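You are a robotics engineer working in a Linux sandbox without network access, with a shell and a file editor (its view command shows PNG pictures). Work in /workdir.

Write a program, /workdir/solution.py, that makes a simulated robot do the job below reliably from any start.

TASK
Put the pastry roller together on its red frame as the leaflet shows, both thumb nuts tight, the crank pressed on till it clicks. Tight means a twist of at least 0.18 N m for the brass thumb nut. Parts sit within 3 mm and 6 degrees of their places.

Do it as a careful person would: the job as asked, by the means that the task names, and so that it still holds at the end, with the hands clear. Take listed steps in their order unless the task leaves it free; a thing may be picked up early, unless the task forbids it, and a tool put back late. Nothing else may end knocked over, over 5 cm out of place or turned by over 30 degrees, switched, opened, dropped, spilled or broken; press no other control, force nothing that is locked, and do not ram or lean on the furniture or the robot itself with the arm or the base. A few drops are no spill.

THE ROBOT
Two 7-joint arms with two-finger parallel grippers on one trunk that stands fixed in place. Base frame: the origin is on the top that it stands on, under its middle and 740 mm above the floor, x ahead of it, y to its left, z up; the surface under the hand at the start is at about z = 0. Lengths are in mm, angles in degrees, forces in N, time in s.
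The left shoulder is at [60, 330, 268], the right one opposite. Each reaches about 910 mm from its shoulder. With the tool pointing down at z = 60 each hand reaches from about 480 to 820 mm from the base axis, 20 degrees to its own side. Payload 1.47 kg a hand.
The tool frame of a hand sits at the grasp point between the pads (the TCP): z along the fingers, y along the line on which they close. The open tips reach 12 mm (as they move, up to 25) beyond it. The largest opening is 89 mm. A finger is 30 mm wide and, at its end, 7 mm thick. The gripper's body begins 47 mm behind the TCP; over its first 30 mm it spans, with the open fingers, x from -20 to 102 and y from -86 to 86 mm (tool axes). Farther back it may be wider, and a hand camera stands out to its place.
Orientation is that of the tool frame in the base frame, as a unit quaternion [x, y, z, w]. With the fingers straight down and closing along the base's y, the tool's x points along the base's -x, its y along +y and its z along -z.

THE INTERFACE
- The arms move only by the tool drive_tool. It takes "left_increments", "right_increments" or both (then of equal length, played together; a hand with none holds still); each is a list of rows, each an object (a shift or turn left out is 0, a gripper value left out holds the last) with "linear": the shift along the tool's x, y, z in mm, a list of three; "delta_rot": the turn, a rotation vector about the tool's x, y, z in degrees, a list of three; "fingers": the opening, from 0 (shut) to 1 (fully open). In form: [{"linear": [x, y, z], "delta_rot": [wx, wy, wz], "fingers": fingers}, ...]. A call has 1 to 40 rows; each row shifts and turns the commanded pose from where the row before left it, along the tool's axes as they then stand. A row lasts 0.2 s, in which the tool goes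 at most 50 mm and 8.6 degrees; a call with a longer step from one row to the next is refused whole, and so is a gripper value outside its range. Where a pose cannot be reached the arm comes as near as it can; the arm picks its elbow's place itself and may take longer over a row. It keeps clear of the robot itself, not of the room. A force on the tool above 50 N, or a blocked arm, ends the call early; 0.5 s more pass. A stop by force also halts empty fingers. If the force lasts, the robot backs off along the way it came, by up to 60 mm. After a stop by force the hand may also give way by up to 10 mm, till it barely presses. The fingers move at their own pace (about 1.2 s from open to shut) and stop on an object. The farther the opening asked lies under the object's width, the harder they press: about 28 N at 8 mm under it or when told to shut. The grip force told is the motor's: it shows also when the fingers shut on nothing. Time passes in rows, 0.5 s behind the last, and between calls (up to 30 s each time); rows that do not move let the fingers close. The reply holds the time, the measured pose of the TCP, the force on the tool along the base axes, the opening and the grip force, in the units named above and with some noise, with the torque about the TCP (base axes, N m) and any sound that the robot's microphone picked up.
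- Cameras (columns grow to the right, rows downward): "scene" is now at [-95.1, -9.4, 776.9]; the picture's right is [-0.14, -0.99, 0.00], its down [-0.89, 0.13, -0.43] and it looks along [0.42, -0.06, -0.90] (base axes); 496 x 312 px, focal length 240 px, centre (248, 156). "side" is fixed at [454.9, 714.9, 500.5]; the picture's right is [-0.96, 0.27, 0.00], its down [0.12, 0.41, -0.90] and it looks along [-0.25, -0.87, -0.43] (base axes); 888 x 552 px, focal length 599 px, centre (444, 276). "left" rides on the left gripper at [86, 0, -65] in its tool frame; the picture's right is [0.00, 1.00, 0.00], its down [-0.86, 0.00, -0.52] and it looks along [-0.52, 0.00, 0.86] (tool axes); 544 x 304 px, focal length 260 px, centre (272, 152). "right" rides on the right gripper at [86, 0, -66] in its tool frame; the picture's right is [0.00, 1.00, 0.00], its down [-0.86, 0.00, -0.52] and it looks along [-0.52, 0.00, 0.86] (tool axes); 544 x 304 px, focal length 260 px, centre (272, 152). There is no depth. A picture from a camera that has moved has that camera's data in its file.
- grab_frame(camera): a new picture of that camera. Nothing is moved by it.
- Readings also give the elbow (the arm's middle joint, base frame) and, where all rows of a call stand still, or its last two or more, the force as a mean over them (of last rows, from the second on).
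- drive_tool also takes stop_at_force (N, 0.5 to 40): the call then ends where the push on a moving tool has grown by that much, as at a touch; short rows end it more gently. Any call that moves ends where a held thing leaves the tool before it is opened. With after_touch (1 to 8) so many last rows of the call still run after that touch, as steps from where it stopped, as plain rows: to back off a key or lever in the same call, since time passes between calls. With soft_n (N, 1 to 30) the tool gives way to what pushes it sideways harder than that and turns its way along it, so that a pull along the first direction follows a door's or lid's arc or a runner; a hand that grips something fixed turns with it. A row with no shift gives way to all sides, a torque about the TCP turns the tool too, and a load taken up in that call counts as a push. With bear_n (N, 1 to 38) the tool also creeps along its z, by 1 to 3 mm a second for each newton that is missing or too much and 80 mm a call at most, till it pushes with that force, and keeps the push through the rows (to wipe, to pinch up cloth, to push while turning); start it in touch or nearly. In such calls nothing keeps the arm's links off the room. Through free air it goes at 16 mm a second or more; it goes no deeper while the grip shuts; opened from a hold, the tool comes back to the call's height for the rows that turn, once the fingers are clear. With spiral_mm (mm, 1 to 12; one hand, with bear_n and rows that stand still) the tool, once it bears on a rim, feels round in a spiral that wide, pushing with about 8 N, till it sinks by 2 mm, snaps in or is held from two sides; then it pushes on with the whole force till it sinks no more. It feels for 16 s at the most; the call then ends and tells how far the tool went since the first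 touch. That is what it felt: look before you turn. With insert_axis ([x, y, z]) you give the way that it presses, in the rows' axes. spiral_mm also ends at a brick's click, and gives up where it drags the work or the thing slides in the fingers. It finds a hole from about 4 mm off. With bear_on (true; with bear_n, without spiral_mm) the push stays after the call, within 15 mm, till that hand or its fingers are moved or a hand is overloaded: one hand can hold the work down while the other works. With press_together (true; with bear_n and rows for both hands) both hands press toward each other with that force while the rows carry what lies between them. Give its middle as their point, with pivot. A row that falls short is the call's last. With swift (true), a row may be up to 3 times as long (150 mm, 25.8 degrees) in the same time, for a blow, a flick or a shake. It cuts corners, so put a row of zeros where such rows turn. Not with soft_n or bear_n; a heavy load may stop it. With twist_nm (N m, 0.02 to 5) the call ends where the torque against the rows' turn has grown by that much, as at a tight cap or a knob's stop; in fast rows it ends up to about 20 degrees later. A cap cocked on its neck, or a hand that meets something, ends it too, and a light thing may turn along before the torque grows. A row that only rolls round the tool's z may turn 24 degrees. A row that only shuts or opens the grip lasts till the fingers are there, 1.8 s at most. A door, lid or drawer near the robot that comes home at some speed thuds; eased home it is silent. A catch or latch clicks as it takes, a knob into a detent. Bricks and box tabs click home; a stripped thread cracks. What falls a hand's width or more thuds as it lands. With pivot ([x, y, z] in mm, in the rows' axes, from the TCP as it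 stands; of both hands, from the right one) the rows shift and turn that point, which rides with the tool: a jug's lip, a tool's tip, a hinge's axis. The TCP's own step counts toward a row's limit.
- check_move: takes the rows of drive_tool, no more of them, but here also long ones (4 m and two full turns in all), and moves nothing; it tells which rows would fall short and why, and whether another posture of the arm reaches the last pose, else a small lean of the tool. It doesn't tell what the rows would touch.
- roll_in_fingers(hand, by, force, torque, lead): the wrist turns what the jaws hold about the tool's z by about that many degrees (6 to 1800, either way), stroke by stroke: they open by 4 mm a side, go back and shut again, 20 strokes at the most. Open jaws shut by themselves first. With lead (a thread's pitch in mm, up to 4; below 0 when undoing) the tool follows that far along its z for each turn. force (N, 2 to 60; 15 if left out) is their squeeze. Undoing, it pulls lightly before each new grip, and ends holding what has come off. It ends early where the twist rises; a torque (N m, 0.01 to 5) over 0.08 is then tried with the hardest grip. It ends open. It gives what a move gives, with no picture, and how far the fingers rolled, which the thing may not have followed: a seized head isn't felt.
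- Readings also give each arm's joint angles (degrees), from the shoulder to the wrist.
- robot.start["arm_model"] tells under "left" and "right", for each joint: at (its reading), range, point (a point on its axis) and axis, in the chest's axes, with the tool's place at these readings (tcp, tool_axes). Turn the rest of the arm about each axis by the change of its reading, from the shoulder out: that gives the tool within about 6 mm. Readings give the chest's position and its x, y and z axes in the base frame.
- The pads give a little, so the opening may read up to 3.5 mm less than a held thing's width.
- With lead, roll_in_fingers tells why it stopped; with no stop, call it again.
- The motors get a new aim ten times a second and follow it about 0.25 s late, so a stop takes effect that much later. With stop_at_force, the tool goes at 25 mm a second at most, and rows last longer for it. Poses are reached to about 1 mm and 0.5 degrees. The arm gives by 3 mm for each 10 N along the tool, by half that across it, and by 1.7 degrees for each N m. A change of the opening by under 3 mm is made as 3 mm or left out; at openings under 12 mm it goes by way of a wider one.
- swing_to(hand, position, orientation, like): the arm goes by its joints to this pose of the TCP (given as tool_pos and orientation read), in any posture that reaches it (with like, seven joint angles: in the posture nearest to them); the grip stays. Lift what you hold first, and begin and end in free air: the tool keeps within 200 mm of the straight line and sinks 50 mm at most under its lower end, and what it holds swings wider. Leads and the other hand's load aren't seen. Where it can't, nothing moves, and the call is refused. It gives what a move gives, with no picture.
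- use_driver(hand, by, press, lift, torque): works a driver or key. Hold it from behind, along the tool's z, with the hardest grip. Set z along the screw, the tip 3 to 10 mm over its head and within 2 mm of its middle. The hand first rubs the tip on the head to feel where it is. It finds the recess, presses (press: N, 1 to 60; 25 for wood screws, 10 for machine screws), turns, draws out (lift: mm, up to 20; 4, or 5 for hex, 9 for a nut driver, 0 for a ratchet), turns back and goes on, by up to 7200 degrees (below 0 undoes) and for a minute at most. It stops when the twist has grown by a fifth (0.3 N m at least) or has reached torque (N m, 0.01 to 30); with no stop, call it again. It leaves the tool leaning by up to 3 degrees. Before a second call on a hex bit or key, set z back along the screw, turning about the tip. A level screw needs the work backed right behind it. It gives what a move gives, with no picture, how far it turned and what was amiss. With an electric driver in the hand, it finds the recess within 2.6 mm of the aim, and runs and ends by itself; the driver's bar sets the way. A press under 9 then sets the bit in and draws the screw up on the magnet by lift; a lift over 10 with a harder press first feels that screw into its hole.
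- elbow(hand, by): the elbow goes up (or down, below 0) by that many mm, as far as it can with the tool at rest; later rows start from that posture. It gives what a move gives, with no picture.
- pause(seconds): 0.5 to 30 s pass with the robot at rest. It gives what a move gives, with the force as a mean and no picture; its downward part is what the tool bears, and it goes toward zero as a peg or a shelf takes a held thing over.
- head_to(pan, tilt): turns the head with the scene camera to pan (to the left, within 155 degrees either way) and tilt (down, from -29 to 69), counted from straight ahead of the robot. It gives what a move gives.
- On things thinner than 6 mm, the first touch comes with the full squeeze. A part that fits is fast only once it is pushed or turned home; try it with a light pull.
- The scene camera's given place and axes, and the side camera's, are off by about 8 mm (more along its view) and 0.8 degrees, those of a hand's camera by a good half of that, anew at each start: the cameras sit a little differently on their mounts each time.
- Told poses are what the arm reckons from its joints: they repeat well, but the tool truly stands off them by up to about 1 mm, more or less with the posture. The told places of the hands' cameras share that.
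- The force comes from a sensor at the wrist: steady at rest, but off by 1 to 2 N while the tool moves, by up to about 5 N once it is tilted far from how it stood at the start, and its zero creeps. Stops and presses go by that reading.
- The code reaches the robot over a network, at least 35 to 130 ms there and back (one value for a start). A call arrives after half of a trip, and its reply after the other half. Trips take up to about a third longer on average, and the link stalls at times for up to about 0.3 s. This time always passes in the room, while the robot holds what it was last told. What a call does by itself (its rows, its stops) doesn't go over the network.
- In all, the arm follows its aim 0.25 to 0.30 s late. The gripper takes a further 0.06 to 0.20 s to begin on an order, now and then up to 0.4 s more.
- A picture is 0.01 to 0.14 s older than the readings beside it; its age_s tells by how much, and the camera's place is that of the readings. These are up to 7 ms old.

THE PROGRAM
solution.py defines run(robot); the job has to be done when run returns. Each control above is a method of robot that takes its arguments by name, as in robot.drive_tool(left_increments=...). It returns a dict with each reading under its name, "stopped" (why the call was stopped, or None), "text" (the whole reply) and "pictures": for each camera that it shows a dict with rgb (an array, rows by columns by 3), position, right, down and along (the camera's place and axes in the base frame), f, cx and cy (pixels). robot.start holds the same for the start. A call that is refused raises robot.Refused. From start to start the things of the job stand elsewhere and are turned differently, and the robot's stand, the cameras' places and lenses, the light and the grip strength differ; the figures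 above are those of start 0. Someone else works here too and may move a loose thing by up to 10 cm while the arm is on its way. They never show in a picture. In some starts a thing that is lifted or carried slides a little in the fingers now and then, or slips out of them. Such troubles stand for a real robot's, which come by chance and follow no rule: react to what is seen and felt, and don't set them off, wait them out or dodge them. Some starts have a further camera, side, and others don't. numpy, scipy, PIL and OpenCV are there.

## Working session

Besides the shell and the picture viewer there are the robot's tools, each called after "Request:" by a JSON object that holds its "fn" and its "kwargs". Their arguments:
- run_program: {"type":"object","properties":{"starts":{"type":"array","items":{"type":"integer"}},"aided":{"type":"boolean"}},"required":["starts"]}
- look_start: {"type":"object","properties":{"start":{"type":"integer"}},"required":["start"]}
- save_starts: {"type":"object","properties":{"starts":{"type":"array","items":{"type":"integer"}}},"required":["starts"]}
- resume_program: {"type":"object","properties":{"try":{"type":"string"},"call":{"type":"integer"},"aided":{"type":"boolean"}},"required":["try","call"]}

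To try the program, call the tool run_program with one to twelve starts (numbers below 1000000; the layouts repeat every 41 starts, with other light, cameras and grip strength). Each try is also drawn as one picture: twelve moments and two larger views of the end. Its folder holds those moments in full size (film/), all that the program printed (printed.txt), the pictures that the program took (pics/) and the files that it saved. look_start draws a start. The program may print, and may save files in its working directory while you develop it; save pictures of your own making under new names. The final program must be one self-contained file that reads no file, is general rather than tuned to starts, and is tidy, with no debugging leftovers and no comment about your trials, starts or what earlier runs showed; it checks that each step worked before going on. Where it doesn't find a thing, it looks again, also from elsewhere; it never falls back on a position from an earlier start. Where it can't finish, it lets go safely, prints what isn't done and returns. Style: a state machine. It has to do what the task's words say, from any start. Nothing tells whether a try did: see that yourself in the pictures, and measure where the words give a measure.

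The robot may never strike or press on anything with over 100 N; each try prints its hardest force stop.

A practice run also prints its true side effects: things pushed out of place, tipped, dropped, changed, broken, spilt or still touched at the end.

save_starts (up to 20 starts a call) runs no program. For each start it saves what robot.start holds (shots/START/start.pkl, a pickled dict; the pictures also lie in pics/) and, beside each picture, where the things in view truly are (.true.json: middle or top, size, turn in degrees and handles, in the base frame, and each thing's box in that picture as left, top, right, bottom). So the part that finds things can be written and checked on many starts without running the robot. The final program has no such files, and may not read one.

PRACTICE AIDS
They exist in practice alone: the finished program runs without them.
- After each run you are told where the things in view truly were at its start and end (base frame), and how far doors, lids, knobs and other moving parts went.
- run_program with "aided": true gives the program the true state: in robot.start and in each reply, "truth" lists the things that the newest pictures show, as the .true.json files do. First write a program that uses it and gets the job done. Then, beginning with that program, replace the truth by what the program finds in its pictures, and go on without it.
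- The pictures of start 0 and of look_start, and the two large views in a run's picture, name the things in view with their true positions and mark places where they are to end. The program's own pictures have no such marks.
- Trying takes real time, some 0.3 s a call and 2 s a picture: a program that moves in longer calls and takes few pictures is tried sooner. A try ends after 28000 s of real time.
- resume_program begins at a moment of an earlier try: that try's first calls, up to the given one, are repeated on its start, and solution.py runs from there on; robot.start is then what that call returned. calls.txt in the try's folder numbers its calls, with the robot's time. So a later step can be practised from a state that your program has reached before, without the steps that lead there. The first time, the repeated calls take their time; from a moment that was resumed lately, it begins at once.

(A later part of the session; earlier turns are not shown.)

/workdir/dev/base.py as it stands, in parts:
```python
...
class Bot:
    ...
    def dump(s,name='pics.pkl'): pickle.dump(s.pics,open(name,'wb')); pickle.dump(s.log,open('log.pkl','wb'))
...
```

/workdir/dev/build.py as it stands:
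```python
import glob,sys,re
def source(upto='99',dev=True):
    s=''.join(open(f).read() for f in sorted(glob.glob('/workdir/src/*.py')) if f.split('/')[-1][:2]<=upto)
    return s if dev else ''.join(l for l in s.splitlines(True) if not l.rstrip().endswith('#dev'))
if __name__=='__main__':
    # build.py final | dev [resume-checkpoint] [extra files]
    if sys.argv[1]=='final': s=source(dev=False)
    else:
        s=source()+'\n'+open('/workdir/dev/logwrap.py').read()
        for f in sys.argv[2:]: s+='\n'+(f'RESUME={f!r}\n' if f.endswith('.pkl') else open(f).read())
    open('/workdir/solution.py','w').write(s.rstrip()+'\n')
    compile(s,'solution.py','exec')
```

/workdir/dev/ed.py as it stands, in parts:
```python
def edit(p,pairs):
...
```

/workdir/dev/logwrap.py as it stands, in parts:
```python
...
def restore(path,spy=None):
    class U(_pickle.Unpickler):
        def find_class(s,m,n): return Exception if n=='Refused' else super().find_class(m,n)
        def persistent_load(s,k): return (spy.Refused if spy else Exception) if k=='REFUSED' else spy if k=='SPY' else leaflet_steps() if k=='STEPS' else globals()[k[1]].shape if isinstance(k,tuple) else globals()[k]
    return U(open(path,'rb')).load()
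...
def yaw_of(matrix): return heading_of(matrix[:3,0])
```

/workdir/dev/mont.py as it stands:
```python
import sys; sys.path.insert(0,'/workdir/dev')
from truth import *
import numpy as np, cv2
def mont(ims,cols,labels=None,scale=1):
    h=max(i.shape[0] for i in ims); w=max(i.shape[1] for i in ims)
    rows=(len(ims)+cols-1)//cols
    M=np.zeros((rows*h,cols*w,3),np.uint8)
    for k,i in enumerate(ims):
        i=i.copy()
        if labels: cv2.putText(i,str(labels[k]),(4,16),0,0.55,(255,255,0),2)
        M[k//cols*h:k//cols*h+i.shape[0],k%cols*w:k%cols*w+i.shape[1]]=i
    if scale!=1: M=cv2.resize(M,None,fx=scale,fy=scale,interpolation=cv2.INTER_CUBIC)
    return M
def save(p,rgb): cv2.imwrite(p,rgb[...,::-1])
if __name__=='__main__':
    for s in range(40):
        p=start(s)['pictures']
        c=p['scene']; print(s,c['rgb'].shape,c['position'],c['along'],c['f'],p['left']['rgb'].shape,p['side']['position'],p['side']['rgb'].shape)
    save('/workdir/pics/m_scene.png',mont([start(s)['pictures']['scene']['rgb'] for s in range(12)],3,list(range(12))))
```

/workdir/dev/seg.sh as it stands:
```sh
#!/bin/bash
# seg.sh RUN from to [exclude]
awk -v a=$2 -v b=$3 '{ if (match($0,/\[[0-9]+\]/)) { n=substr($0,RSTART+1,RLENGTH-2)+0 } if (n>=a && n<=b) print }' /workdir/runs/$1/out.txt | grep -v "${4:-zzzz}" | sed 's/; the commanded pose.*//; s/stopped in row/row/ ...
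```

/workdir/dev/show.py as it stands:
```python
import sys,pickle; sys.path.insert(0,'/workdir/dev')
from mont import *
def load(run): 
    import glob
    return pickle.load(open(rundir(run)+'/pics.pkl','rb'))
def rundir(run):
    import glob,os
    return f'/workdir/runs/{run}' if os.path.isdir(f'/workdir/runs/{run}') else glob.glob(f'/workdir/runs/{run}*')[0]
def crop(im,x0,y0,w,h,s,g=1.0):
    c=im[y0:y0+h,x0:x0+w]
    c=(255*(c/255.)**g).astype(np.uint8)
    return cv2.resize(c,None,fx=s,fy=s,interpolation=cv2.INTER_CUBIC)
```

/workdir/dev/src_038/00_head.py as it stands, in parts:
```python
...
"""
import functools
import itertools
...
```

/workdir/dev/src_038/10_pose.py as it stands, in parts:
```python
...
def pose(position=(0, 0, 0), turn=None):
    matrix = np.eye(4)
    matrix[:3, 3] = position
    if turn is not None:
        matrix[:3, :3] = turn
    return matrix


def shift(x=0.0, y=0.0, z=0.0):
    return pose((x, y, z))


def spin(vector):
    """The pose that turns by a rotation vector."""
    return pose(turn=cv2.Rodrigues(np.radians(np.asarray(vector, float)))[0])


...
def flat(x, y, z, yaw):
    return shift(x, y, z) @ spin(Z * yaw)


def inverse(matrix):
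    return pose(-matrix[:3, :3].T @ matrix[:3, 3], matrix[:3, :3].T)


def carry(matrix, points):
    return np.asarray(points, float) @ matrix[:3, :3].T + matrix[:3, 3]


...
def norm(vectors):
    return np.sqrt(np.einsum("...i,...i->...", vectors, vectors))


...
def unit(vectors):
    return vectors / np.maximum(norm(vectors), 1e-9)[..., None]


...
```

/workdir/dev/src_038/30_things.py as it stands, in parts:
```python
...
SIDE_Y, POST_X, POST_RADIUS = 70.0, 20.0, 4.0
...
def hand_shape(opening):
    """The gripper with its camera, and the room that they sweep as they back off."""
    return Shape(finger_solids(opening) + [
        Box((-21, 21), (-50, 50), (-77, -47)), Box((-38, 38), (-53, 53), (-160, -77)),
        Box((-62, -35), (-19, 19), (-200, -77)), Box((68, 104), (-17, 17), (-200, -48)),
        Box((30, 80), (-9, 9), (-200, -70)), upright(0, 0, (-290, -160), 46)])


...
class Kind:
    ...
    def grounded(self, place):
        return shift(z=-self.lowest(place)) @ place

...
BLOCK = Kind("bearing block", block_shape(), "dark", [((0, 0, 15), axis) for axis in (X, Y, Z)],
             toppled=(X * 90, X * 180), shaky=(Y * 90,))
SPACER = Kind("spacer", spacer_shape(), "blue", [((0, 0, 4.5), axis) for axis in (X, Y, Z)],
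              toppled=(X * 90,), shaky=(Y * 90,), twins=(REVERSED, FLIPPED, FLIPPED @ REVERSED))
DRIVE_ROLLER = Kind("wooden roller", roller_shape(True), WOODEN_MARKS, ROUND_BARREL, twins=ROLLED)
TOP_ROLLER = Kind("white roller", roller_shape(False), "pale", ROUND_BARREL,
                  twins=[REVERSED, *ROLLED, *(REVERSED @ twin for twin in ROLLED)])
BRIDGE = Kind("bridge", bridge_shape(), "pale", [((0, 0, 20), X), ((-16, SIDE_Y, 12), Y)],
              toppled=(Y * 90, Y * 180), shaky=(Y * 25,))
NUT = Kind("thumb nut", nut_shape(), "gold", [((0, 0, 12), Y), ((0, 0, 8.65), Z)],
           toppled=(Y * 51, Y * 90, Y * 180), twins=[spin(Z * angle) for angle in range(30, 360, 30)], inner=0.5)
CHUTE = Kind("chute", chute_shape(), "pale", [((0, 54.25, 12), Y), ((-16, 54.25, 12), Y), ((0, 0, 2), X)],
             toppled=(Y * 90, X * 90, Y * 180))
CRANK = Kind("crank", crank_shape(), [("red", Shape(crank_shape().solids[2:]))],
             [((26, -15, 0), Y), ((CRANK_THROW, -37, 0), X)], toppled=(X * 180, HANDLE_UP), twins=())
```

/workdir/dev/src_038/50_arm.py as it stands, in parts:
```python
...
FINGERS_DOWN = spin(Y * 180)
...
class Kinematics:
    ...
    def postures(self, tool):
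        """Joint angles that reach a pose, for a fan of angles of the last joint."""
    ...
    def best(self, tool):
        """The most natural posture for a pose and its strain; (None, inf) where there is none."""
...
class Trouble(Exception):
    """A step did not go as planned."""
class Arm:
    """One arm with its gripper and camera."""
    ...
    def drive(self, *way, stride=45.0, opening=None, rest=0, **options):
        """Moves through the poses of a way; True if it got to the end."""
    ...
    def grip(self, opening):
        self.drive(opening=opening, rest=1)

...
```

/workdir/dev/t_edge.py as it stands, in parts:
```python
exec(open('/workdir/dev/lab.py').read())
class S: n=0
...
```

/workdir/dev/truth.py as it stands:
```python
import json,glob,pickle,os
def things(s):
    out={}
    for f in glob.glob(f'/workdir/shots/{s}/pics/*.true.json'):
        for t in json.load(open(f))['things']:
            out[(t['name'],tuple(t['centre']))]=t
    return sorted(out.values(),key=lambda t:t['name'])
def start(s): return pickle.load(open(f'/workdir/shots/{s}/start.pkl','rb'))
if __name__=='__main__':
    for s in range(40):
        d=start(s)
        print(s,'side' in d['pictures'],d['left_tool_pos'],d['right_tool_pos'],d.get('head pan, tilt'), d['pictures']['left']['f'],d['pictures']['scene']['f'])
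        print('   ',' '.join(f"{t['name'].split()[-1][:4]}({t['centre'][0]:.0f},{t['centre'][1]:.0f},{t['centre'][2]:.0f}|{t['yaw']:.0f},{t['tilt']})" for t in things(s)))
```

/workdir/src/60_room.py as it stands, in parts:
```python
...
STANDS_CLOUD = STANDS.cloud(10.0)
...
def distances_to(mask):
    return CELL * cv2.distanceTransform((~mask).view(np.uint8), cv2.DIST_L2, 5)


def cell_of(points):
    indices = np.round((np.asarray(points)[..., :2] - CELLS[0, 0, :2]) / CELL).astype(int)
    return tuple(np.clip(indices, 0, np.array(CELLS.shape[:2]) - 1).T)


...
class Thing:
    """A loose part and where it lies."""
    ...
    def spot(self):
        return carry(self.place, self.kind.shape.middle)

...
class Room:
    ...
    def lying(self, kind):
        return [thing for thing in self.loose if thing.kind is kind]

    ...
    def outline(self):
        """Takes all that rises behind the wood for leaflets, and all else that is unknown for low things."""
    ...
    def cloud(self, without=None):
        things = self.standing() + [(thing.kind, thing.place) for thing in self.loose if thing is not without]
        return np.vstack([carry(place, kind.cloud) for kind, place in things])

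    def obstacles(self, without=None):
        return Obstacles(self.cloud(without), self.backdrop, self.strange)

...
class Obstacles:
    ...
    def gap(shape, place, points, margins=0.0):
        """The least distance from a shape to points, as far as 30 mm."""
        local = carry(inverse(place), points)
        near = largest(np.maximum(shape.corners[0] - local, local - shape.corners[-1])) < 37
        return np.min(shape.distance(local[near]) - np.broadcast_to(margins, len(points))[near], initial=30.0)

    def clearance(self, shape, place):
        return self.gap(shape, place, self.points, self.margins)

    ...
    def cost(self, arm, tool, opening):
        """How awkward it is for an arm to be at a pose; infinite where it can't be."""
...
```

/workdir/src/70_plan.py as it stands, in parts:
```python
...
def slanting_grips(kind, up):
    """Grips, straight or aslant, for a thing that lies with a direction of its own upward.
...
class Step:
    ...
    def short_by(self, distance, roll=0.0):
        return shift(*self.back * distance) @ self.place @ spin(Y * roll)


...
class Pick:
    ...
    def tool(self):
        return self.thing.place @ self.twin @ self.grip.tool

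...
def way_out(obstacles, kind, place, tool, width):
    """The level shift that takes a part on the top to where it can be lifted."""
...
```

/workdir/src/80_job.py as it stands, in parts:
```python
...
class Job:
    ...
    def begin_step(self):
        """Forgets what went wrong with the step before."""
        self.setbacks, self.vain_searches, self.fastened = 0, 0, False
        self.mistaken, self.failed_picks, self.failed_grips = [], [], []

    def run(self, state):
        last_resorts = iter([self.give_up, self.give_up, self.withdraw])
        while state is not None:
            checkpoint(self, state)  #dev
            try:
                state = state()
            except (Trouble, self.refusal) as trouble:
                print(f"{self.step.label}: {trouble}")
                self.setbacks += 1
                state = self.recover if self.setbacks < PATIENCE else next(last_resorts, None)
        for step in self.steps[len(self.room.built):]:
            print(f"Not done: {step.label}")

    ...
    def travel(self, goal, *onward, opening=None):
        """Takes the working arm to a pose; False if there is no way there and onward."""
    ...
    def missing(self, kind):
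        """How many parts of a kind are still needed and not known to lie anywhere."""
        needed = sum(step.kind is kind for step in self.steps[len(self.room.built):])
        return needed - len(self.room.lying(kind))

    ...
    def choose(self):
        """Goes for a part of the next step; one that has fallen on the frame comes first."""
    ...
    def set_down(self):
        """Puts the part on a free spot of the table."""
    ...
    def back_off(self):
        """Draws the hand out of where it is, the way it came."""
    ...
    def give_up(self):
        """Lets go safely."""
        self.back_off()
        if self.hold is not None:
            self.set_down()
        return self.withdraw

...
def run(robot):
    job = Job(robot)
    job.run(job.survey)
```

```bash
cd /workdir; cat > /tmp/e.py <<'E'
exec(open('/workdir/dev/ed.py').read())
edit('80_job.py',[
("""        \"\"\"Lets go safely.\"\"\"
        self.back_off()
        if self.hold is not None:
            self.set_down()
""","""        \"\"\"Lets go safely: on a free spot, or failing that where the part is.\"\"\"
        self.back_off()
        for state in (self.set_down, self.let_down):
            if self.hold is not None:
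                with contextlib.suppress(Trouble, self.refusal):
                    state()
"""),
("iter([self.give_up, self.give_up, self.withdraw])","iter([self.give_up, self.withdraw])"),
])
edit('00_head.py',[("import functools","import contextlib\nimport functools")])
E
python3 /tmp/e.py; cat src/00_head.py; cat > dev/mkrooms.py <<'E'
exec(open('/workdir/dev/lab.py').read())
import glob,re
out={}
for d in sorted(glob.glob('/workdir/runs/0[23]*_start*')):
    n=int(d.split('start')[1]); f=sorted(glob.glob(d+'/cp/00*choose.pkl'))
    if not f: continue
    try: job=restore(f[0])
    except Exception as e: print(d,'fail',repr(e)[:60]); continue
    r=job.room
    if r.built: continue
    out[n%41]=dict(run=d,frame=r.frame,bare=r.bare,loose=[(t.kind.name,t.place) for t in r.loose],n=n)
    print(d,r.bare.shape,len(r.loose),r.frame[:2,3])
pickle.dump(out,open('/workdir/dev/rooms.pkl','wb')); print(sorted(out))
E
python3 dev/mkrooms.py
```

```text
"""Assembles the pastry roller on its red frame, step by step as its leaflet shows.

Lengths are in mm, angles in degrees and forces in N.  A pose is a 4 x 4 matrix.
"""
import contextlib
import functools
import itertools
import math

import cv2
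import numpy as np
from scipy.spatial.transform import Rotation

/workdir/runs/020_start0 (172, 310) 13 [289.75 -59.87]
/workdir/runs/020_start2 (172, 310) 13 [ 340.55 -260.23]
/workdir/runs/020_start4 (172, 310) 13 [340.23 -59.95]
/workdir/runs/020_start5 (172, 310) 13 [ 339.18 -110.12]
/workdir/runs/026_start1 (172, 310) 13 [340.19  -9.77]
/workdir/runs/026_start2 (172, 310) 13 [ 340.45 -260.37]
/workdir/runs/026_start3 (172, 310) 0 [ 307.17 -367.19]
/workdir/runs/026_start4 (172, 310) 13 [340.09 -59.94]
/workdir/runs/026_start5 (172, 310) 13 [ 339.28 -110.21]
/workdir/runs/026_start6 (172, 310) 13 [339.93 -59.92]
/workdir/runs/026_start7 (172, 310) 12 [339.91 -60.19]
/workdir/runs/026_start8 (172, 310) 13 [340.   -10.14]
/workdir/runs/027_start2 (172, 310) 13 [ 340.64 -260.53]
/workdir/runs/027_start3 (172, 310) 13 [ 340.1  -359.63]
/workdir/runs/027_start5 (172, 310) 13 [ 339.37 -110.31]
/workdir/runs/027_start7 (172, 310) 13 [339.97 -59.95]
/workdir/runs/028_start11 (172, 310) 13 [ 339.8  -260.17]
/workdir/runs/028_start12 (172, 310) 13 [340.05 -59.57]
/workdir/runs/028_start14 (172, 310) 13 [290.28 -10.12]
/workdir/runs/028_start9 (172, 310) 13 [339.94 -59.71]
/workdir/runs/029_start15 (172, 310) 13 [340.41 -59.87]
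/workdir/runs/029_start16 (172, 310) 13 [340.54 -60.33]
/workdir/runs/029_start17 (172, 310) 13 [340.15 -59.71]
/workdir/runs/029_start19 (172, 310) 13 [ 339.94 -160.03]
/workdir/runs/029_start20 (172, 310) 13 [290.38 -59.35]
/workdir/runs/029_start21 (172, 310) 13 [339.94 -60.15]
/workdir/runs/029_start23 (172, 310) 13 [289.74 -59.92]
/workdir/runs/029_start24 (172, 310) 13 [290.1   -9.93]
/workdir/runs/031_start25 (172, 310) 13 [290.2  -10.77]
/workdir/runs/031_start26 (172, 310) 13 [ 339.75 -260.42]
/workdir/runs/031_start28 (172, 310) 13 [ 340.01 -160.3 ]
/workdir/runs/031_start29 (172, 310) 13 [ 340.01 -259.8 ]
/workdir/runs/031_start31 (172, 310) 13 [289.75  -9.85]
/workdir/runs/031_start32 (172, 310) 13 [340.09 -60.03]
/workdir/runs/031_start33 (172, 310) 13 [339.99 -60.84]
/workdir/runs/031_start34 (172, 310) 13 [289.72 -59.52]
/workdir/runs/032_start35 (172, 310) 13 [ 340.12 -110.06]
/workdir/runs/032_start36 (172, 310) 13 [ 289.95 -109.92]
/workdir/runs/032_start37 (172, 310) 13 [ 339.87 -259.52]
/workdir/runs/032_start38 (172, 310) 13 [ 339.94 -259.95]
/workdir/runs/032_start39 (172, 310) 13 [ 340.39 -110.37]
/workdir/runs/032_start60 (172, 310) 13 [ 339.75 -160.29]
/workdir/runs/032_start63 (172, 310) 13 [ 340.21 -260.09]
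/workdir/runs/032_start68 (172, 310) 13 [ 340.12 -260.03]
/workdir/runs/038_start104 (172, 310) 13 [ 340.67 -259.79]
/workdir/runs/038_start109 (172, 310) 13 [ 340.18 -259.97]
/workdir/runs/038_start42 (172, 310) 13 [339.87 -10.08]
/workdir/runs/038_start47 (172, 310) 13 [339.98 -59.58]
/workdir/runs/038_start49 (172, 310) 13 [340.65 -10.16]
/workdir/runs/038_start51 (172, 310) 13 [ 290.16 -111.29]
/workdir/runs/038_start54 (172, 310) 13 [289.65 -60.18]
/workdir/runs/038_start59 (172, 310) 13 [340.42 -59.96]
/workdir/runs/038_start71 (172, 310) 13 [289.57 -10.31]
/workdir/runs/038_start77 (172, 310) 13 [ 290.07 -110.4 ]
/workdir/runs/038_start78 (172, 310) 13 [ 340.3  -260.32]
/workdir/runs/038_start80 (172, 310) 13 [ 339.7  -110.05]
[0, 1, 2, 3, 4, 5, 6, 7, 8, 9, 10, 11, 12, 13, 14, 15, 16, 17, 18, 19, 20, 21, 22, 23, 24, 25, 26, 27, 28, 29, 30, 31, 32, 33, 34, 35, 36, 37, 38, 39]
```

```bash
cd /workdir; cat > dev/sim.py <<'E'
exec(open('/workdir/dev/lab.py').read())
import copy,io,contextlib
class S: n=0; last={'clock':0}
SPY=S()
ROOMS=pickle.load(open('/workdir/dev/rooms.pkl','rb'))
KINDS={k.name:k for k in (BLOCK,SPACER,DRIVE_ROLLER,TOP_ROLLER,BRIDGE,NUT,CHUTE,CRANK)}
TRACE=[]
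def checkpoint(job,state): TRACE.append(state.__name__)
class FakeRobot:
    Refused=KeyError
    def __init__(s,n): s.start=dict(start(n)); s.start.setdefault('stopped',None); s.start.setdefault('text','')
def can(arm,tool):
    j=arm.kinematics.postures(tool); L=arm.kinematics.limits
    return len(j) and (np.minimum(j-L[:,0],L[:,1]-j).min(1)>0).any()
def _drive(s,*way,opening=None,**o):
    if opening is not None: s.opening=opening
    if way:
        s.aim=s.tool=way[-1]; j=s.kinematics.best(s.tool)[0]
        if j is not None: s.joints=j
    return True
Arm.drive=_drive; Arm.reaches=lambda s,*way: all(can(s,t) for t in way[::3]+way[-2:]); Arm.raise_elbow=lambda s:None
Arm.swing=lambda s,g:s.drive(g); Arm.force=0
class Sim(Job):
    def look(s): return None
    def check_load(s): return None
    def approach(s): s.arm.drive(s.pick.tool); return s.grasp
    def grasp(s):
        arm,pick,kind=s.arm,s.pick,s.step.kind
        s.hold=inverse(pick.grip.tool); arm.opening=pick.grip.width; s.room.loose.remove(pick.thing)
        s.notes.append(f'{"D" if pick.direct else "S"}{arm.hand[0]}{pick.cost:.0f}')
        aside=way_out(s.room.obstacles(),kind,arm.tool@s.hold,arm.tool,pick.grip.width)
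        if norm(aside): s.notes.append(f'aside{aside[:2].round()}')
        arm.drive(shift(*aside+52*Z)@arm.aim)
        return s.offer if pick.direct else s.set_down
    def let_go(s):
        s.dropped=s.step.kind.grounded(s.arm.tool@s.hold); s.hold=s.target=None
    def offer(s):
        places=[s.room.frame@s.step.short_by(d) for d in (s.step.entry+45,s.step.release)]
        if not s.travel(*(p@inverse(s.hold) for p in places)):
            s.failed_grips.append((s.arm,s.pick.grip)); raise Trouble('cant reach')
        s.hold=None; s.room.built.append((s.step.kind,s.room.frame@s.step.place)); s.begin_step(); return None
    def shove(s):
        p=s.pick; s.failed_picks.append(p); s.setbacks+=1; s.room.loose.remove(p.thing)
        s.room.loose.append(Thing(p.thing.kind,shift(*p.way-5*unit(p.way))@p.thing.place)); s.notes.append(f'shove {p.thing.kind.name[:3]}{p.way[:2].round()}c{p.cost:.0f}')
        s.arm.drive(shift(*p.way)@p.tool@shift(z=-60)); return s.choose
    def forget(s,thing): s.setbacks+=8
    def find(s):
        s.last_seen=None; s.notes.append('find')
        if s.missing(s.step.kind)>0:
            k=s.step.kind; rest=max((r@t for r in k.rests for t in k.twins),key=lambda r:r[2,:3]@s.dropped[2,:3])
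            turn=Rotation.align_vectors([Z],[s.dropped[:3,:3]@rest[2,:3]])[0].as_matrix()
            s.room.loose.append(Thing(k,k.grounded(pose(s.dropped[:3,3],turn@s.dropped[:3,:3]))))
        return s.choose
    def give_up(s): s.notes.append('GIVEUP'); return None
def make(n):
    job=Sim(FakeRobot(n)); R=ROOMS[n]; room=job.room; room.frame=R['frame']; room.measured=True
    room.bare[:172]=R['bare']; room.loose=[Thing(KINDS[k.replace('drive ','').replace('top ','')] if k.replace('drive ','').replace('top ','') in KINDS else [v for m,v in KINDS.items() if m.split()[-1]==k.split()[-1]][0],p) for k,p in R['loose']]
    room.outline(); job.notes=[]
    return job
def do_step(job):
    job.notes=[]; k=len(job.room.built); f=io.StringIO(); TRACE.clear()
    with contextlib.redirect_stdout(f): job.run(job.choose)
    job.text=f.getvalue()
    job.notes+=[l.split(': ')[1] for l in job.text.splitlines() if not l.startswith((' ','Not done'))]+['LETDOWN']*TRACE.count('let_down')
    return len(job.room.built)>k
def clone(job):
    j=copy.copy(job); j.room=copy.copy(job.room); j.room.loose=list(job.room.loose); j.room.built=list(job.room.built)
    j.arms={h:copy.copy(a) for h,a in job.arms.items()}; j.arm=j.arms[job.arm.hand]; j.parked={j.arms[a.hand] for a in job.parked}; j.begin_step(); return j
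def valid(room,thing,place):
    pts=carry(place,thing.kind.cloud); ob=room.obstacles(thing)
    return distances_to(~room.bare)[cell_of(pts)].min()>7 and ob.gap(thing.kind.shape,place,np.vstack([room.cloud(thing),STANDS_CLOUD]))>8 and pts[:,0].max()<room.frame[0,3]+395
if __name__=='__main__':
    count=int(sys.argv[2]); rng=np.random.default_rng(int(sys.argv[3]) if len(sys.argv)>3 else 0)
    for n in eval(sys.argv[1]):
        job=make(n); line=''; t0=time.time()
        for step in job.steps:
            before=clone(job)
            ok=do_step(job)
            if not ok or len(job.notes)>1: line+=f' | {step.kind.name[:3]} '+' '.join(job.notes)
            if not ok: break
            taken=[t for t in before.room.loose if t not in job.room.loose and t.kind is step.kind][0]
            for _ in range(count):
                for _ in range(20):
                    way=rng.uniform(55,100)*spin(Z*rng.uniform(0,360))[:3,0]; c=taken.spot
                    place=shift(*way+c)@spin(Z*rng.uniform(-20,20))@shift(*-c)@taken.place
                    if valid(before.room,taken,place): break
                else: continue
                j=clone(before); j.room.loose.remove(taken); th=Thing(step.kind,place); j.room.loose.append(th)
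                if len(j.room.lying(step.kind))>1: j.room.loose=[t for t in j.room.loose if t.kind is not step.kind or t is th]
                ok=do_step(j)
                if not ok or len(j.notes)>3:
                    print('   ','ok  ' if ok else 'FAIL',n,step.label,th.spot[:2].round(),round(yaw_of(place)),' '.join(j.notes)[:200],flush=True)
                    pickle.dump((n,len(before.room.built),taken.spot,place),open(f'/tmp/case_{n}_{step.kind.name[:3]}_{th.spot[0]:.0f}.pkl','wb'))
        print(n,job.room.frame[:2,3].round(),'%.0fs'%(time.time()-t0),line,flush=True)
E
grep -n "def start" -A6 dev/mont.py; timeout 550 python3 dev/sim.py '[27,36]' 0
```

```text
27 [ 340. -260.] 62s  | spa shove spa[ -0. -45.]c23 Sr16 Dr2 | bea Sr19 Dl0 | bea Sr21 Dr0 | bri shove bri[-125.    0.]c13 Dr0 | chu Sr14 Dr3
36 [ 290. -110.] 24s  | bea Sr15 aside[-2. 10.] Dl0 | thu Sr12 Dr0 | chu Sr17 Dr0
```

```bash
cd /workdir; cat > dev/t_c.py <<'E'
exec(open('/workdir/dev/sim.py').read().split("if __name__")[0])
job=make(27); room=job.room; th=room.lying(BRIDGE)[0]; ob=room.obstacles(th); print(th.spot,yaw_of(th.place))
for g in slanting_grips(BRIDGE,(0,0,1)):
    t=th.place@g.tool
    print(round(g.width),round(g.flaw,1),t[:3,3],t[:3,2],t[:3,0],[round(ob.cost(a,t,g.width+9),1) for a in job.both],[round(a.kinematics.best(t)[1],1) for a in job.both],round(ob.clearance(hand_shape(round(g.width+9)),t),1))
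b=room.backdrop; print(b[(b[:,2]==0)&(abs(b[:,1]-30)<130)][:,:2].T)
E
python3 dev/t_c.py
```

```text
[593.9   32.88  12.  ] -67.4455591360392
15 8.1 [647.81  85.59  28.  ] [ 0.  0. -1.] [ 0.38 -0.92  0.  ] [inf, inf] [np.float64(0.0), np.float64(2.6)] -14.7
15 11.6 [646.38  89.04  29.53] [ 0.1  -0.24 -0.97] [ 0.37 -0.89  0.26] [inf, inf] [np.float64(0.0), inf] -28.9
15 8.1 [647.81  85.59  28.  ] [ 0.  0. -1.] [-0.38  0.92 -0.  ] [inf, inf] [np.float64(0.1), np.float64(2.6)] -20.5
15 11.6 [646.38  89.04  29.53] [ 0.1  -0.24 -0.97] [-0.37  0.89 -0.26] [inf, inf] [np.float64(0.0), inf] -28.9
21 0.4 [593.9   32.88  35.92] [ 0.  0. -1.] [-0.92 -0.38 -0.  ] [inf, inf] [np.float64(0.0), np.float64(2.7)] -1.2
21 0.5 [597.71  34.46  35.38] [-0.24 -0.1  -0.97] [-0.89 -0.37  0.26] [np.float64(1.3), np.float64(5.8)] [np.float64(0.3), np.float64(4.8)] 7.1
21 0.5 [590.1   31.3   35.38] [ 0.24  0.1  -0.97] [-0.89 -0.37 -0.26] [inf, inf] [np.float64(0.1), np.float64(1.7)] -7.1
21 1.1 [601.25  35.93  33.79] [-0.46 -0.19 -0.87] [-0.8  -0.33  0.5 ] [inf, inf] [np.float64(1.1), inf] -42.4
21 1.1 [586.55  29.83  33.79] [ 0.46  0.19 -0.87] [-0.8  -0.33 -0.5 ] [inf, inf] [np.float64(0.4), np.float64(2.1)] -10.4
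21 1.6 [602.96  36.64  32.54] [-0.57 -0.24 -0.79] [-0.73 -0.3   0.62] [inf, inf] [inf, inf] -50.5
21 1.6 [584.85  29.12  32.54] [ 0.57  0.24 -0.79] [-0.73 -0.3  -0.62] [inf, inf] [np.float64(0.6), np.float64(3.1)] -13.7
21 2.2 [604.3   37.2   31.26] [-0.65 -0.27 -0.71] [-0.65 -0.27  0.71] [inf, inf] [inf, inf] -40.7
21 3.5 [591.35  31.82  39.74] [ 0.65  0.27 -0.71] [-0.65 -0.27 -0.71] [inf, inf] [np.float64(0.9), inf] -13.7
21 2.6 [601.6   36.08  34.83] [-0.71 -0.29 -0.64] [-0.59 -0.25  0.77] [inf, inf] [inf, inf] -35.7
21 7.8 [586.23  29.69  42.64] [ 0.71  0.29 -0.64] [-0.59 -0.25 -0.77] [inf, inf] [np.float64(0.9), inf] -13.7
21 3.1 [602.77  36.56  34.05] [-0.76 -0.31 -0.57] [-0.53 -0.22  0.82] [inf, inf] [inf, inf] -28.8
21 3.6 [603.87  37.02  33.16] [-0.8  -0.33 -0.5 ] [-0.46 -0.19  0.87] [inf, inf] [inf, inf] -31.1
21 0.4 [593.9   32.88  35.92] [ 0.  0. -1.] [0.92 0.38 0.  ] [inf, inf] [np.float64(0.0), np.float64(0.0)] -1.2
21 0.5 [590.1   31.3   35.38] [ 0.24  0.1  -0.97] [0.89 0.37 0.26] [inf, inf] [np.float64(0.1), np.float64(0.1)] -7.1
21 0.5 [597.71  34.46  35.38] [-0.24 -0.1  -0.97] [ 0.89  0.37 -0.26] [inf, inf] [np.float64(0.0), np.float64(1.6)] -17.4
21 1.1 [586.55  29.83  33.79] [ 0.46  0.19 -0.87] [0.8  0.33 0.5 ] [inf, inf] [np.float64(0.4), np.float64(2.1)] -10.4
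21 1.1 [601.25  35.93  33.79] [-0.46 -0.19 -0.87] [ 0.8   0.33 -0.5 ] [inf, inf] [np.float64(0.7), inf] -42.4
21 1.6 [584.85  29.12  32.54] [ 0.57  0.24 -0.79] [0.73 0.3  0.62] [inf, inf] [np.float64(0.6), np.float64(3.1)] -13.7
21 1.6 [602.96  36.64  32.54] [-0.57 -0.24 -0.79] [ 0.73  0.3  -0.62] [inf, inf] [inf, inf] -50.5
21 2.2 [583.51  28.56  31.26] [ 0.65  0.27 -0.71] [0.65 0.27 0.71] [inf, inf] [np.float64(0.9), inf] -13.7
21 3.5 [596.46  33.94  39.74] [-0.65 -0.27 -0.71] [ 0.65  0.27 -0.71] [inf, inf] [inf, inf] -45.3
21 2.6 [586.2   29.68  34.83] [ 0.71  0.29 -0.64] [0.59 0.25 0.77] [inf, inf] [np.float64(1.1), inf] -13.7
21 7.8 [601.58  36.07  42.64] [-0.71 -0.29 -0.64] [ 0.59  0.25 -0.77] [inf, inf] [inf, inf] -34.2
21 3.1 [585.04  29.2   34.05] [ 0.76  0.31 -0.57] [0.53 0.22 0.82] [inf, inf] [np.float64(1.4), inf] -17.0
21 3.6 [583.94  28.74  33.16] [ 0.8   0.33 -0.5 ] [0.46 0.19 0.87] [inf, inf] [np.float64(3.0), inf] -17.0
15 8.1 [540.   -19.83  28.  ] [ 0.  0. -1.] [ 0.38 -0.92  0.  ] [inf, inf] [np.float64(0.0), np.float64(0.0)] -12.7
15 11.6 [541.43 -23.27  29.53] [-0.1   0.24 -0.97] [ 0.37 -0.89 -0.26] [inf, inf] [np.float64(0.0), np.float64(0.1)] -20.4
15 8.1 [540.   -19.83  28.  ] [ 0.  0. -1.] [-0.38  0.92 -0.  ] [inf, inf] [np.float64(0.8), np.float64(0.0)] -5.8
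15 11.6 [541.43 -23.27  29.53] [-0.1   0.24 -0.97] [-0.37  0.89  0.26] [inf, inf] [np.float64(1.4), np.float64(0.1)] -13.6
[[525. 525. 525. 525. 525. 525. 635. 710. 715. 715. 720. 720. 720. 725. 725. 725. 725. 725. 725. 725. 725. 725. 725. 525. 520.]
 [-90. -80. -70. -60. -50. -40. -30. -20. -10.   0.  10.  20.  30.  40.  50.  60.  70.  80.  90. 100. 110. 120. 130. 140. 150.]]
```

```bash
cd /workdir; cat > dev/t_c.py <<'E'
exec(open('/workdir/dev/sim.py').read().split("if __name__")[0])
job=make(27); room=job.room
for step in job.steps[:8]:
    room.loose.remove(room.lying(step.kind)[0]); room.built.append((step.kind,room.frame@step.place))
job.arm=job.arms['right']; job.arm.drive(flat(340,-260,220,90)@FINGERS_DOWN)
do_step(job); print(job.text); print(job.notes)
E
python3 dev/t_c.py
```

```text
  [0] try bridge False left 12.83 [593.9   32.88  12.  ] [-0.24 -0.1  -0.97] 39.2 
  [0] travel right [ 300. -700.  330.] 220
  [0] travel left [622.81  44.88 136.8 ] None
  [0] try bridge False right 17.31 [593.9   32.88  12.  ] [-0.24 -0.1  -0.97] 39.2 
  [0] travel right [622.81  44.88 136.8 ] None
  [0] try bridge False right 13.39 [593.9   32.88  12.  ] [ 0.49 -0.24 -0.84] 0 [-125.    0.    0.]
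  [0] travel right [638.39  63.57 127.88] None
  [0] try bridge False right 15.01 [593.9   32.88  12.  ] [ 0.19 -0.28 -0.94] 0 [-159.38   42.71    0.  ]
  [0] travel right [630.82  52.95 137.71] None
  [0] try bridge False right 15.35 [593.9   32.88  12.  ] [ 0.49 -0.24 -0.84] 0 [-159.38   42.71    0.  ]
  [0] travel right [599.93  44.94 118.88] 330
  [0] try bridge True right 0.03 [439.36  74.29  12.  ] [ 0.  0. -1.] 39.2 
  [0] travel right [439.36  74.29 141.92] 130
  [0] travel right [ 340.18 -259.97  243.92] 130
Not done: left thumb nut
Not done: right thumb nut
Not done: chute
Not done: crank

['shove bri[-159.   43.]c15', 'Dr0']
```

```bash
cd /workdir; cat > /tmp/e.py <<'E'
exec(open('/workdir/dev/ed.py').read())
edit('30_things.py',[("""[((0, 0, 20), X), ((-16, SIDE_Y, 12), Y)],""","""[((0, 0, 20), X)] + [((x, SIDE_Y, 12), Y) for x in (-16, 16)],""")])
E
python3 /tmp/e.py; python3 dev/t_c.py; (OMP_NUM_THREADS=1 nohup python3 dev/sim.py 'range(0,40,2)' 2 > /tmp/sim0.txt 2>&1 &); (OMP_NUM_THREADS=1 nohup python3 dev/sim.py 'range(1,40,2)' 2 > /tmp/sim1.txt 2>&1 &) ; dev/seg.sh 038_start78 470 600 "sighting\|review" 170 | tail -42
```

```text
  [0] try bridge False left 12.83 [593.9   32.88  12.  ] [-0.24 -0.1  -0.97] 39.2 
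  [0] travel right [ 300. -700.  330.] 220
  [0] travel left [622.81  44.88 136.8 ] None
  [0] try bridge False right 17.31 [593.9   32.88  12.  ] [-0.24 -0.1  -0.97] 39.2 
  [0] travel right [622.81  44.88 136.8 ] None
  [0] try bridge False right 19.1 [593.9   32.88  12.  ] [ 0.  0. -1.] 33.5 
  [0] travel right [518.52  31.89 133.  ] 330
  [0] travel right [390.  58.  93.] 130
  [0] set down [ 0.  0. -2.] [0. 0. 0.]
  [0] try bridge True right 0.03 [460.  30.  12.] [-0.  0. -1.] 39.2 
  [0] travel right [460.    30.   141.92] 130
  [0] travel right [ 340.18 -259.97  243.92] 130
Not done: left thumb nut
Not done: right thumb nut
Not done: chute
Not done: crank

['Sr19', 'Dr0']
```

View /workdir/runs/038_start78/film.png

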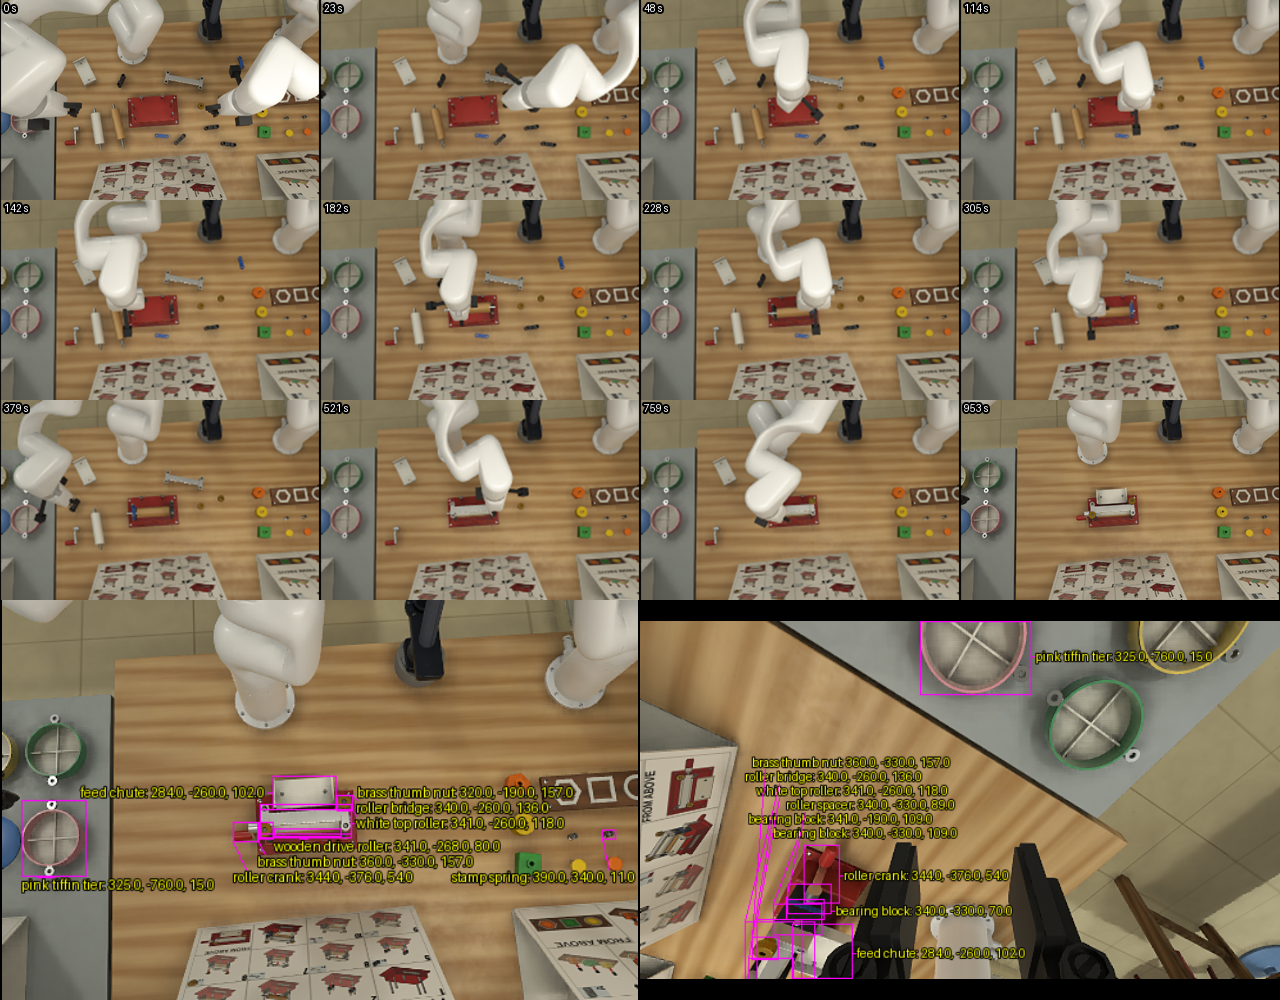

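```bash
cd /workdir; dev/seg.sh 038_start47 272 300 "sighting\|review" 170; echo; dev/seg.sh 038_start49 468 585 "sighting\|review" 150
```

```text
 [273] gripped 54.7 [0. 0.7 0.5] [ 0.22 0.99 -0.26 -0. -0. -0.44] [0.65 0.31 0.58]
 [273] aside [0. 0. 0.]
 [276] load 54.7 [0.72 0.72] [-0.66 0.97 0.24] [-0.66 0.97 0.24]
[276] t=416 == set_down (upper right bearing block)
 [277] check: right hand would fall short: row 9, 10 (row 9: the arm would meet the other arm; short by 13.0 mm and 0.0 degrees; another posture of the arm reaches the la
 [278] check: right hand would fall short: row 9, 10 (row 9: the arm would meet the other arm; short by 13.0 mm and 0.0 degrees; another posture of the arm reaches the la
 [279] travel right [160.18 50.01 94.56] 130
 [281] load 54.7 [0.65 0.65] [1.11 1.11 1.98] [1.11 1.11 1.98]
 [281] SLID 2.18 0.0
 [283] TEXT row 9 (right hand): touch
 [283] set down [-0.18 0.49 1.44] [0.1 0.7 0.8]
 [286] TEXT right hand out of reach, approached as far as the arm can: row 1 (row 1: the arm would meet the other arm; short by 3.0 mm and 0.0 degrees)
upper right bearing block: the right arm: a pose is out of reach
[286] t=429 == recover (upper right bearing block)
 [287] TEXT right hand out of reach, approached as far as the arm can: row 1 (row 1: the arm would meet the other arm; short by 4.0 mm and 0.0 degrees)
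[287] t=430 == choose (upper right bearing block)
 [287] try upper right bearing block True right 0.02 [160. 50. 15.] [-0. 0. -1.] 32 
 [288] check: right hand would fall short: row 1, 2, 3 (row 1: the arm would meet the other arm; short by 87.0 mm and 0.0 degrees; another posture of the arm reaches the 
 [289] check: right hand would fall short: row 1, 2, 3 (row 1: the arm would meet the other arm; short by 136.0 mm and 0.0 degrees; another posture of the arm reaches the
 [290] travel right [160. 50. 148.] 180
[292] t=436 == approach (upper right bearing block)
 [293] confirm bearing block [160.53 52.38 14.55] [ 0.62 2.38 -0.23 0. 0. 0.5 ] [0.89 0.89 0.93 0.66 1. 0.9 1. ]
 [295] confirm bearing block [160.12 52.15 14.32] [-0.2 -0.14 -0.42 0. 0. 0.04] [0.82 0.82 0.89 0.61 1. 0.97 1. ]
 [297] at grasp [-0.22 -0.66 -0.2 ] [-0.1 0.9 0.4]
[297] t=442 == grasp (upper right bearing block)
 [300] gripped 14.1 [-0.1 1. 0.4] [ 0.16 0.03 -0.03 0. -0. -0.44] [0.79 0.34 0.36]
 [300] aside [0. 0. 0.]

 [469] TEXT right hand out of reach, approached as far as the arm can: row 1
[469] t=1000 == approach (chute)
 [470] confirm chute [ 115.8 -226.52 7.93] [-0.76 0.89 -0.83 0. -0. -0.14] [0.96 0.96 0.97 0.92 1. 0.93 0.98]
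 [472] confirm chute [ 115.55 -226.38 8.19] [-0.15 0.03 -0.75 0. -0. -0.14] [0.87 0.87 0.9 0.88 1. 0.9 0.97]
 [474] at grasp [-0.14 0.42 0.17] [-0.1 0.6 0.4]
[474] t=1006 == grasp (chute)
 [477] gripped 4.0 [-0.1 0.4 0.6] [ 0.39 0.27 -0.22 0. -0. -0.07] [0.95 0.82 0.63]
 [477] aside [10. 17.32 0. ]
 [479] TEXT row 4 (right hand): the held thing left the tool
chute: the right arm: row 4 (right hand): the held thing left the tool
[479] t=1012 == recover (chute)
chute: it slipped out of the fingers
[481] t=1014 == recover (chute)
[482] t=1017 == choose (chute)
[482] t=1017 == find (chute)
 [483] travel right [ 125.96 -193.62 216. ] 181
 [486] travel right [ 141.66 -209.32 216. ] 216
 [488] TEXT right hand out of reach, approached as far as the arm can: row 1
[490] t=1026 == choose (chute)
 [490] try chute False right 15.53 [ 138.41 -205.81 9. ] [-0.61 0.08 -0.79] 72.0 
 [491] travel right [ 203.92 -214.45 110.56] 216
[492] t=1034 == approach (chute)
 [493] confirm chute [ 136.67 -206. 7.92] [-1.34 -0.25 -0.78 0. -0. 0.15] [0.92 0.92 0.96 0.68 1. 0.7 0.92]
 [495] confirm chute [ 136.26 -206.01 8.19] [-0.35 0.02 -0.8 0. -0. -0.09] [0.91 0.91 0.95 0.64 1. 0.51 0.96]
 [497] at grasp [ 0.73 0.47 -0.42] [-0.2 0.4 0.7]
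[497] t=1040 == grasp (chute)
 [500] gripped 54.0 [-0.1 0.5 1. ] [-1.12 0.03 -0.08 0. 0. 0.09] [0.8 0.68 0.92]
 [500] aside [0. 0. 0.]
 [503] load 54.0 [0.64 0.64] [0.29 0.57 0.49] [0.29 0.57 0.49]
[503] t=1045 == set_down (chute)
 [504] travel right [161.06 -87.8 92.88] 130
 [506] load 54.0 [0.64 0.64] [0.11 0.6 0.4 ] [0.11 0.6 0.4 ]
 [508] TEXT row 9 (right hand): touch
 [508] set down [0.94 0.2 0.22] [-0.1 0. 0.7]
[511] t=1058 == choose (chute)
 [511] try chute True right 0.34 [160. -90. 9.] [ 0. -0. -1.] 21.5 
 [512] travel right [187.13 -43.02 135.22] 130
[514] t=1063 == approach (chute)
 [515] confirm chute [162.25 -89.16 8.1 ] [ 2.17 0.94 -0.67 0. 0. -0.09] [0.78 0.78 0.75 0.89 1. 0.99 1. ]
 [517] confirm chute [162.08 -89.34 8.41] [-0.09 -0.1 -0.51 0. 0. -0.08] [0.95 0.95 0.84 0.87 0.98 0.99 1. ]
 [519] at grasp [0.03 0.16 0.02] [-0.4 0.3 0. ]
[519] t=1069 == grasp (chute)
 [522] gripped 4.0 [-0.4 0.2 0. ] [ 0.08 0.49 -0.23 0. 0. -0.17] [0.9 0.85 0.67]
 [522] aside [0. 0. 0.]
 [525] load 4.0 [0.87 0.87] [-0.2 0.17 0.34] [-0.2 0.17 0.34]
[525] t=1074 == offer (chute)
 [526] travel right [284.73 -63.98 174.33] 130
 [529] load 4.0 [0.88 0.88] [-0.34 0.35 0.2 ] [-0.34 0.35 0.2 ]
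 [531] load 4.0 [0.85 0.85] [-0.11 0.36 -0.02] [-0.11 0.36 -0.02]
 [531] target [-0.3 -0.15 -0. 0. 0. -0.01] [0.8 0.1]
 [532] aim [-0.12 0.33 0.88] [0.03 0. 0.37]
 [533] aim [0.28 0.43 0.08] [0.03 0. 0.37]
[533] t=1086 == lower (chute)
 [534] TEXT row 3 (right hand): touch
 [534] sink 8.7 [0.48 0.23] [-0.9 -0.1 0.1] [-0.13 -0.12 0. ] False
 [535] TEXT the right tool went since the first touch: [-2.1, -2.2, -0.4]
 [535] feel 3.54 [-2.1 -2.2 -8.9] None
 [536] TEXT row 2 (right hand): touch
 [536] sink 3.54 [0. 0.] [2.4 1.3 0.7] [-0.11 -0.14 -0.06] False
 [537] TEXT the right tool went since the first touch: [1.0, 0.7, 0.0]
 [537] feel 5.31 [ 0.6 0.9 -0.1] None
chute: it does not go on
[537] t=1123 == recover (chute)
 [539] load 4.0 [0.9 0.9] [-0.24 0.1 0.33] [-0.24 0.1 0.33]
[539] t=1125 == set_down (chute)
 [540] travel right [186.85 -23.41 95.33] 225
 [543] load 4.0 [0.66 0.66] [1.44 1.02 2.11] [1.44 1.02 2.11]
 [543] SLID 2.41 0.0
 [545] TEXT row 8 (right hand): touch
 [545] set down [-1.45 -0.89 2.97] [-0.2 0.5 0.7]
[548] t=1140 == choose (chute)
 [548] try chute True right 0.24 [160. -70. 9.] [ 0. -0. -1.] 21.5 
 [549] travel right [187.12 -23.02 135.22] 130
[550] t=1142 == approach (chute)
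 [551] confirm chute [158.11 -71.39 8.02] [-1.94 -1.23 -0.68 0. 0. 0.33] [0.76 0.76 0.71 0.9 1. 0.99 1. ]
 [553] confirm chute [158.15 -71.53 8.29] [ 0.04 -0.19 -0.67 0. 0. -0.11] [0.95 0.95 0.83 0.92 0.98 0.99 1. ]
 [555] at grasp [ 0.44 -1.14 0.02] [-0.4 0.6 0.4]
[555] t=1148 == grasp (chute)
 [558] gripped 4.0 [-0.3 0.5 0.5] [ 0.58 0.24 -0.2 0. 0. -0.15] [0.93 0.78 0.67]
 [558] aside [0. 0. 0.]
 [561] load 4.0 [0.86 0.86] [-0.14 0.12 0.26] [-0.14 0.12 0.26]
[561] t=1152 == offer (chute)
 [562] travel right [285.27 -63.94 174.3 ] 130
 [565] load 4.0 [0.87 0.87] [-0.24 0.25 0.12] [-0.24 0.25 0.12]
 [567] load 4.0 [0.75 0.75] [-0.78 0.12 1.11] [-0.78 0.12 1.11]
 [567] target [-0.3 -0.27 -0.02 0. 0. 0.06] [0.82 0.09]
 [568] aim [-0.42 -0.48 0.32] [-0.08 -0.34 0.21]
 [569] aim [-0.62 -0.28 0.52] [-0.08 -0.34 0.21]
[569] t=1165 == lower (chute)
 [570] sink 0.24 [-0.62 -0.28] [0.3 1. 2.7] [-0.02 -0.05 -0.02] True
 [571] sink 0.24 [-0.62 -0.28] [0.4 1.1 2.9] [-0.04 -0.05 -0.03] True
[573] t=1170 == withdraw_from_part (chute)
[575] t=1173 == inspect (chute)
 [576] on frame -0.32 [-0.27 0.49 -0.32 0.13 0.38 0.67] [0.85 0.83 0.92 1. 0.99]
[576] t=1173 == choose (crank)
 [576] try crank True right 0.15 [ 449.23 -331.38 9.61] [-0. 0. -1.] 24 
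 [577] travel right [ 450.38 -318.43 131.44] 225
[578] t=1176 == approach (crank)
 [579] confirm crank [ 448.09 -330.82 9.33] [-1.1 0.56 -0.15 0. 0. -0.25] [0.78 0.78 0.8 0.67 1. 0.99 1. ]
 [581] confirm crank [ 448.05 -330.76 9.43] [ 0. 0.03 -0.12 -0. -0. 0.05] [0.75 0.75 0.8 0.64 0.96 0.97 0.99]
 [583] at grasp [ 0.15 0.84 -0.56] [-0.2 0.1 0.1]
[583] t=1182 == grasp (crank)
```

```bash
sleep 570; cat /tmp/sim0.txt /tmp/sim1.txt
```

```text
0 [290. -60.] 80s  | bea Sr15 Dr1 | thu Sr16 Dr1 | chu Sr17 aside[28. 10.] Dr2
2 [ 341. -261.] 45s  | bea Sr12 Dl0 | bea Sr14 Dr1 | thu Sr14 aside[20.  0.] Dr1
4 [340. -60.] 86s  | woo shove woo[-39. -23.]c4 Dr2 | bri Sl13 aside[30.  0.] Dr1
6 [340. -60.] 31s  | spa Sr16 Dr1 | bea Sr13 Dr0 | thu Sl13 Dl2
8 [341. -10.] 44s  | bea Sl12 Dl0 | bea Sl12 Dr0 | thu Sl13 Dl2 | chu Sr17 aside[10. 17.] Dr1
    ok   10 chute [  13. -145.] 45 Sr14 find Sr16 Dr1 LETDOWN
10 [ 290. -111.] 165s  | bea Sl13 Dl1 | bea Sr19 Dl1 | thu Sr13 Dr0 | chu Sr15 Dr0 | cra Sr12 Dr1
12 [340. -60.] 36s  | bea Sl12 Dl0 | bea Sr14 Dr0 | chu Dl7 aside[10.  0.]
14 [290. -10.] 42s  | bea Sl13 Dl2 | bea Sl13 Dr2 | cra Sr13 Dr2
16 [341. -60.] 31s  | spa Sl14 Dr0 | bea Sl13 aside[ -2. -10.] Dl1 | chu Sr17 aside[20.  0.] Dr0
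1 [340. -10.] 70s  | spa Sl13 Dl2 | bea Sl13 Dl1 | bea Sl13 aside[-8. -6.] Dr0 | chu Sr16 Dr1
3 [ 340. -360.] 60s  | spa Sr14 aside[40.  0.] Dr2 | spa Sr14 Dr1
5 [ 339. -110.] 119s  | thu Sr13 Dr0 | chu Sr20 Dr0
7 [340. -60.] 59s  | spa Sr13 Dr0 | bea Sl12 Dl0 | bea Sl13 Dl1 | thu Sr12 Dr1
9 [340. -60.] 48s  | spa Sr12 Dl0 | bea Sr12 Dr1 | thu Sl13 aside[10.  0.] Dl2 | chu Sr15 aside[20.  0.] Dr1
    ok   11 upper right bearing block [ -18. -147.] 102 Sr13 find Sr15 Dr2 LETDOWN
11 [ 340. -260.] 89s  | spa Sr13 Dr1 | bea Sr13 Dr1 | bea Sr13 Dr2
13 [290. -60.] 33s  | spa Sr15 Dl1 | chu Sr17 aside[40.  0.] Dr2
15 [340. -60.] 39s  | thu Sl14 aside[40.  0.] Dl2
17 [340. -60.] 34s  | bea Sl12 Dl1 | chu Dr3 aside[ 3. 20.] | cra Sr13 Dr2
19 [ 340. -160.] 49s  | spa Sr19 Dl0 | bea Sl13 Dr0 | chu Sr16 Dr0
```

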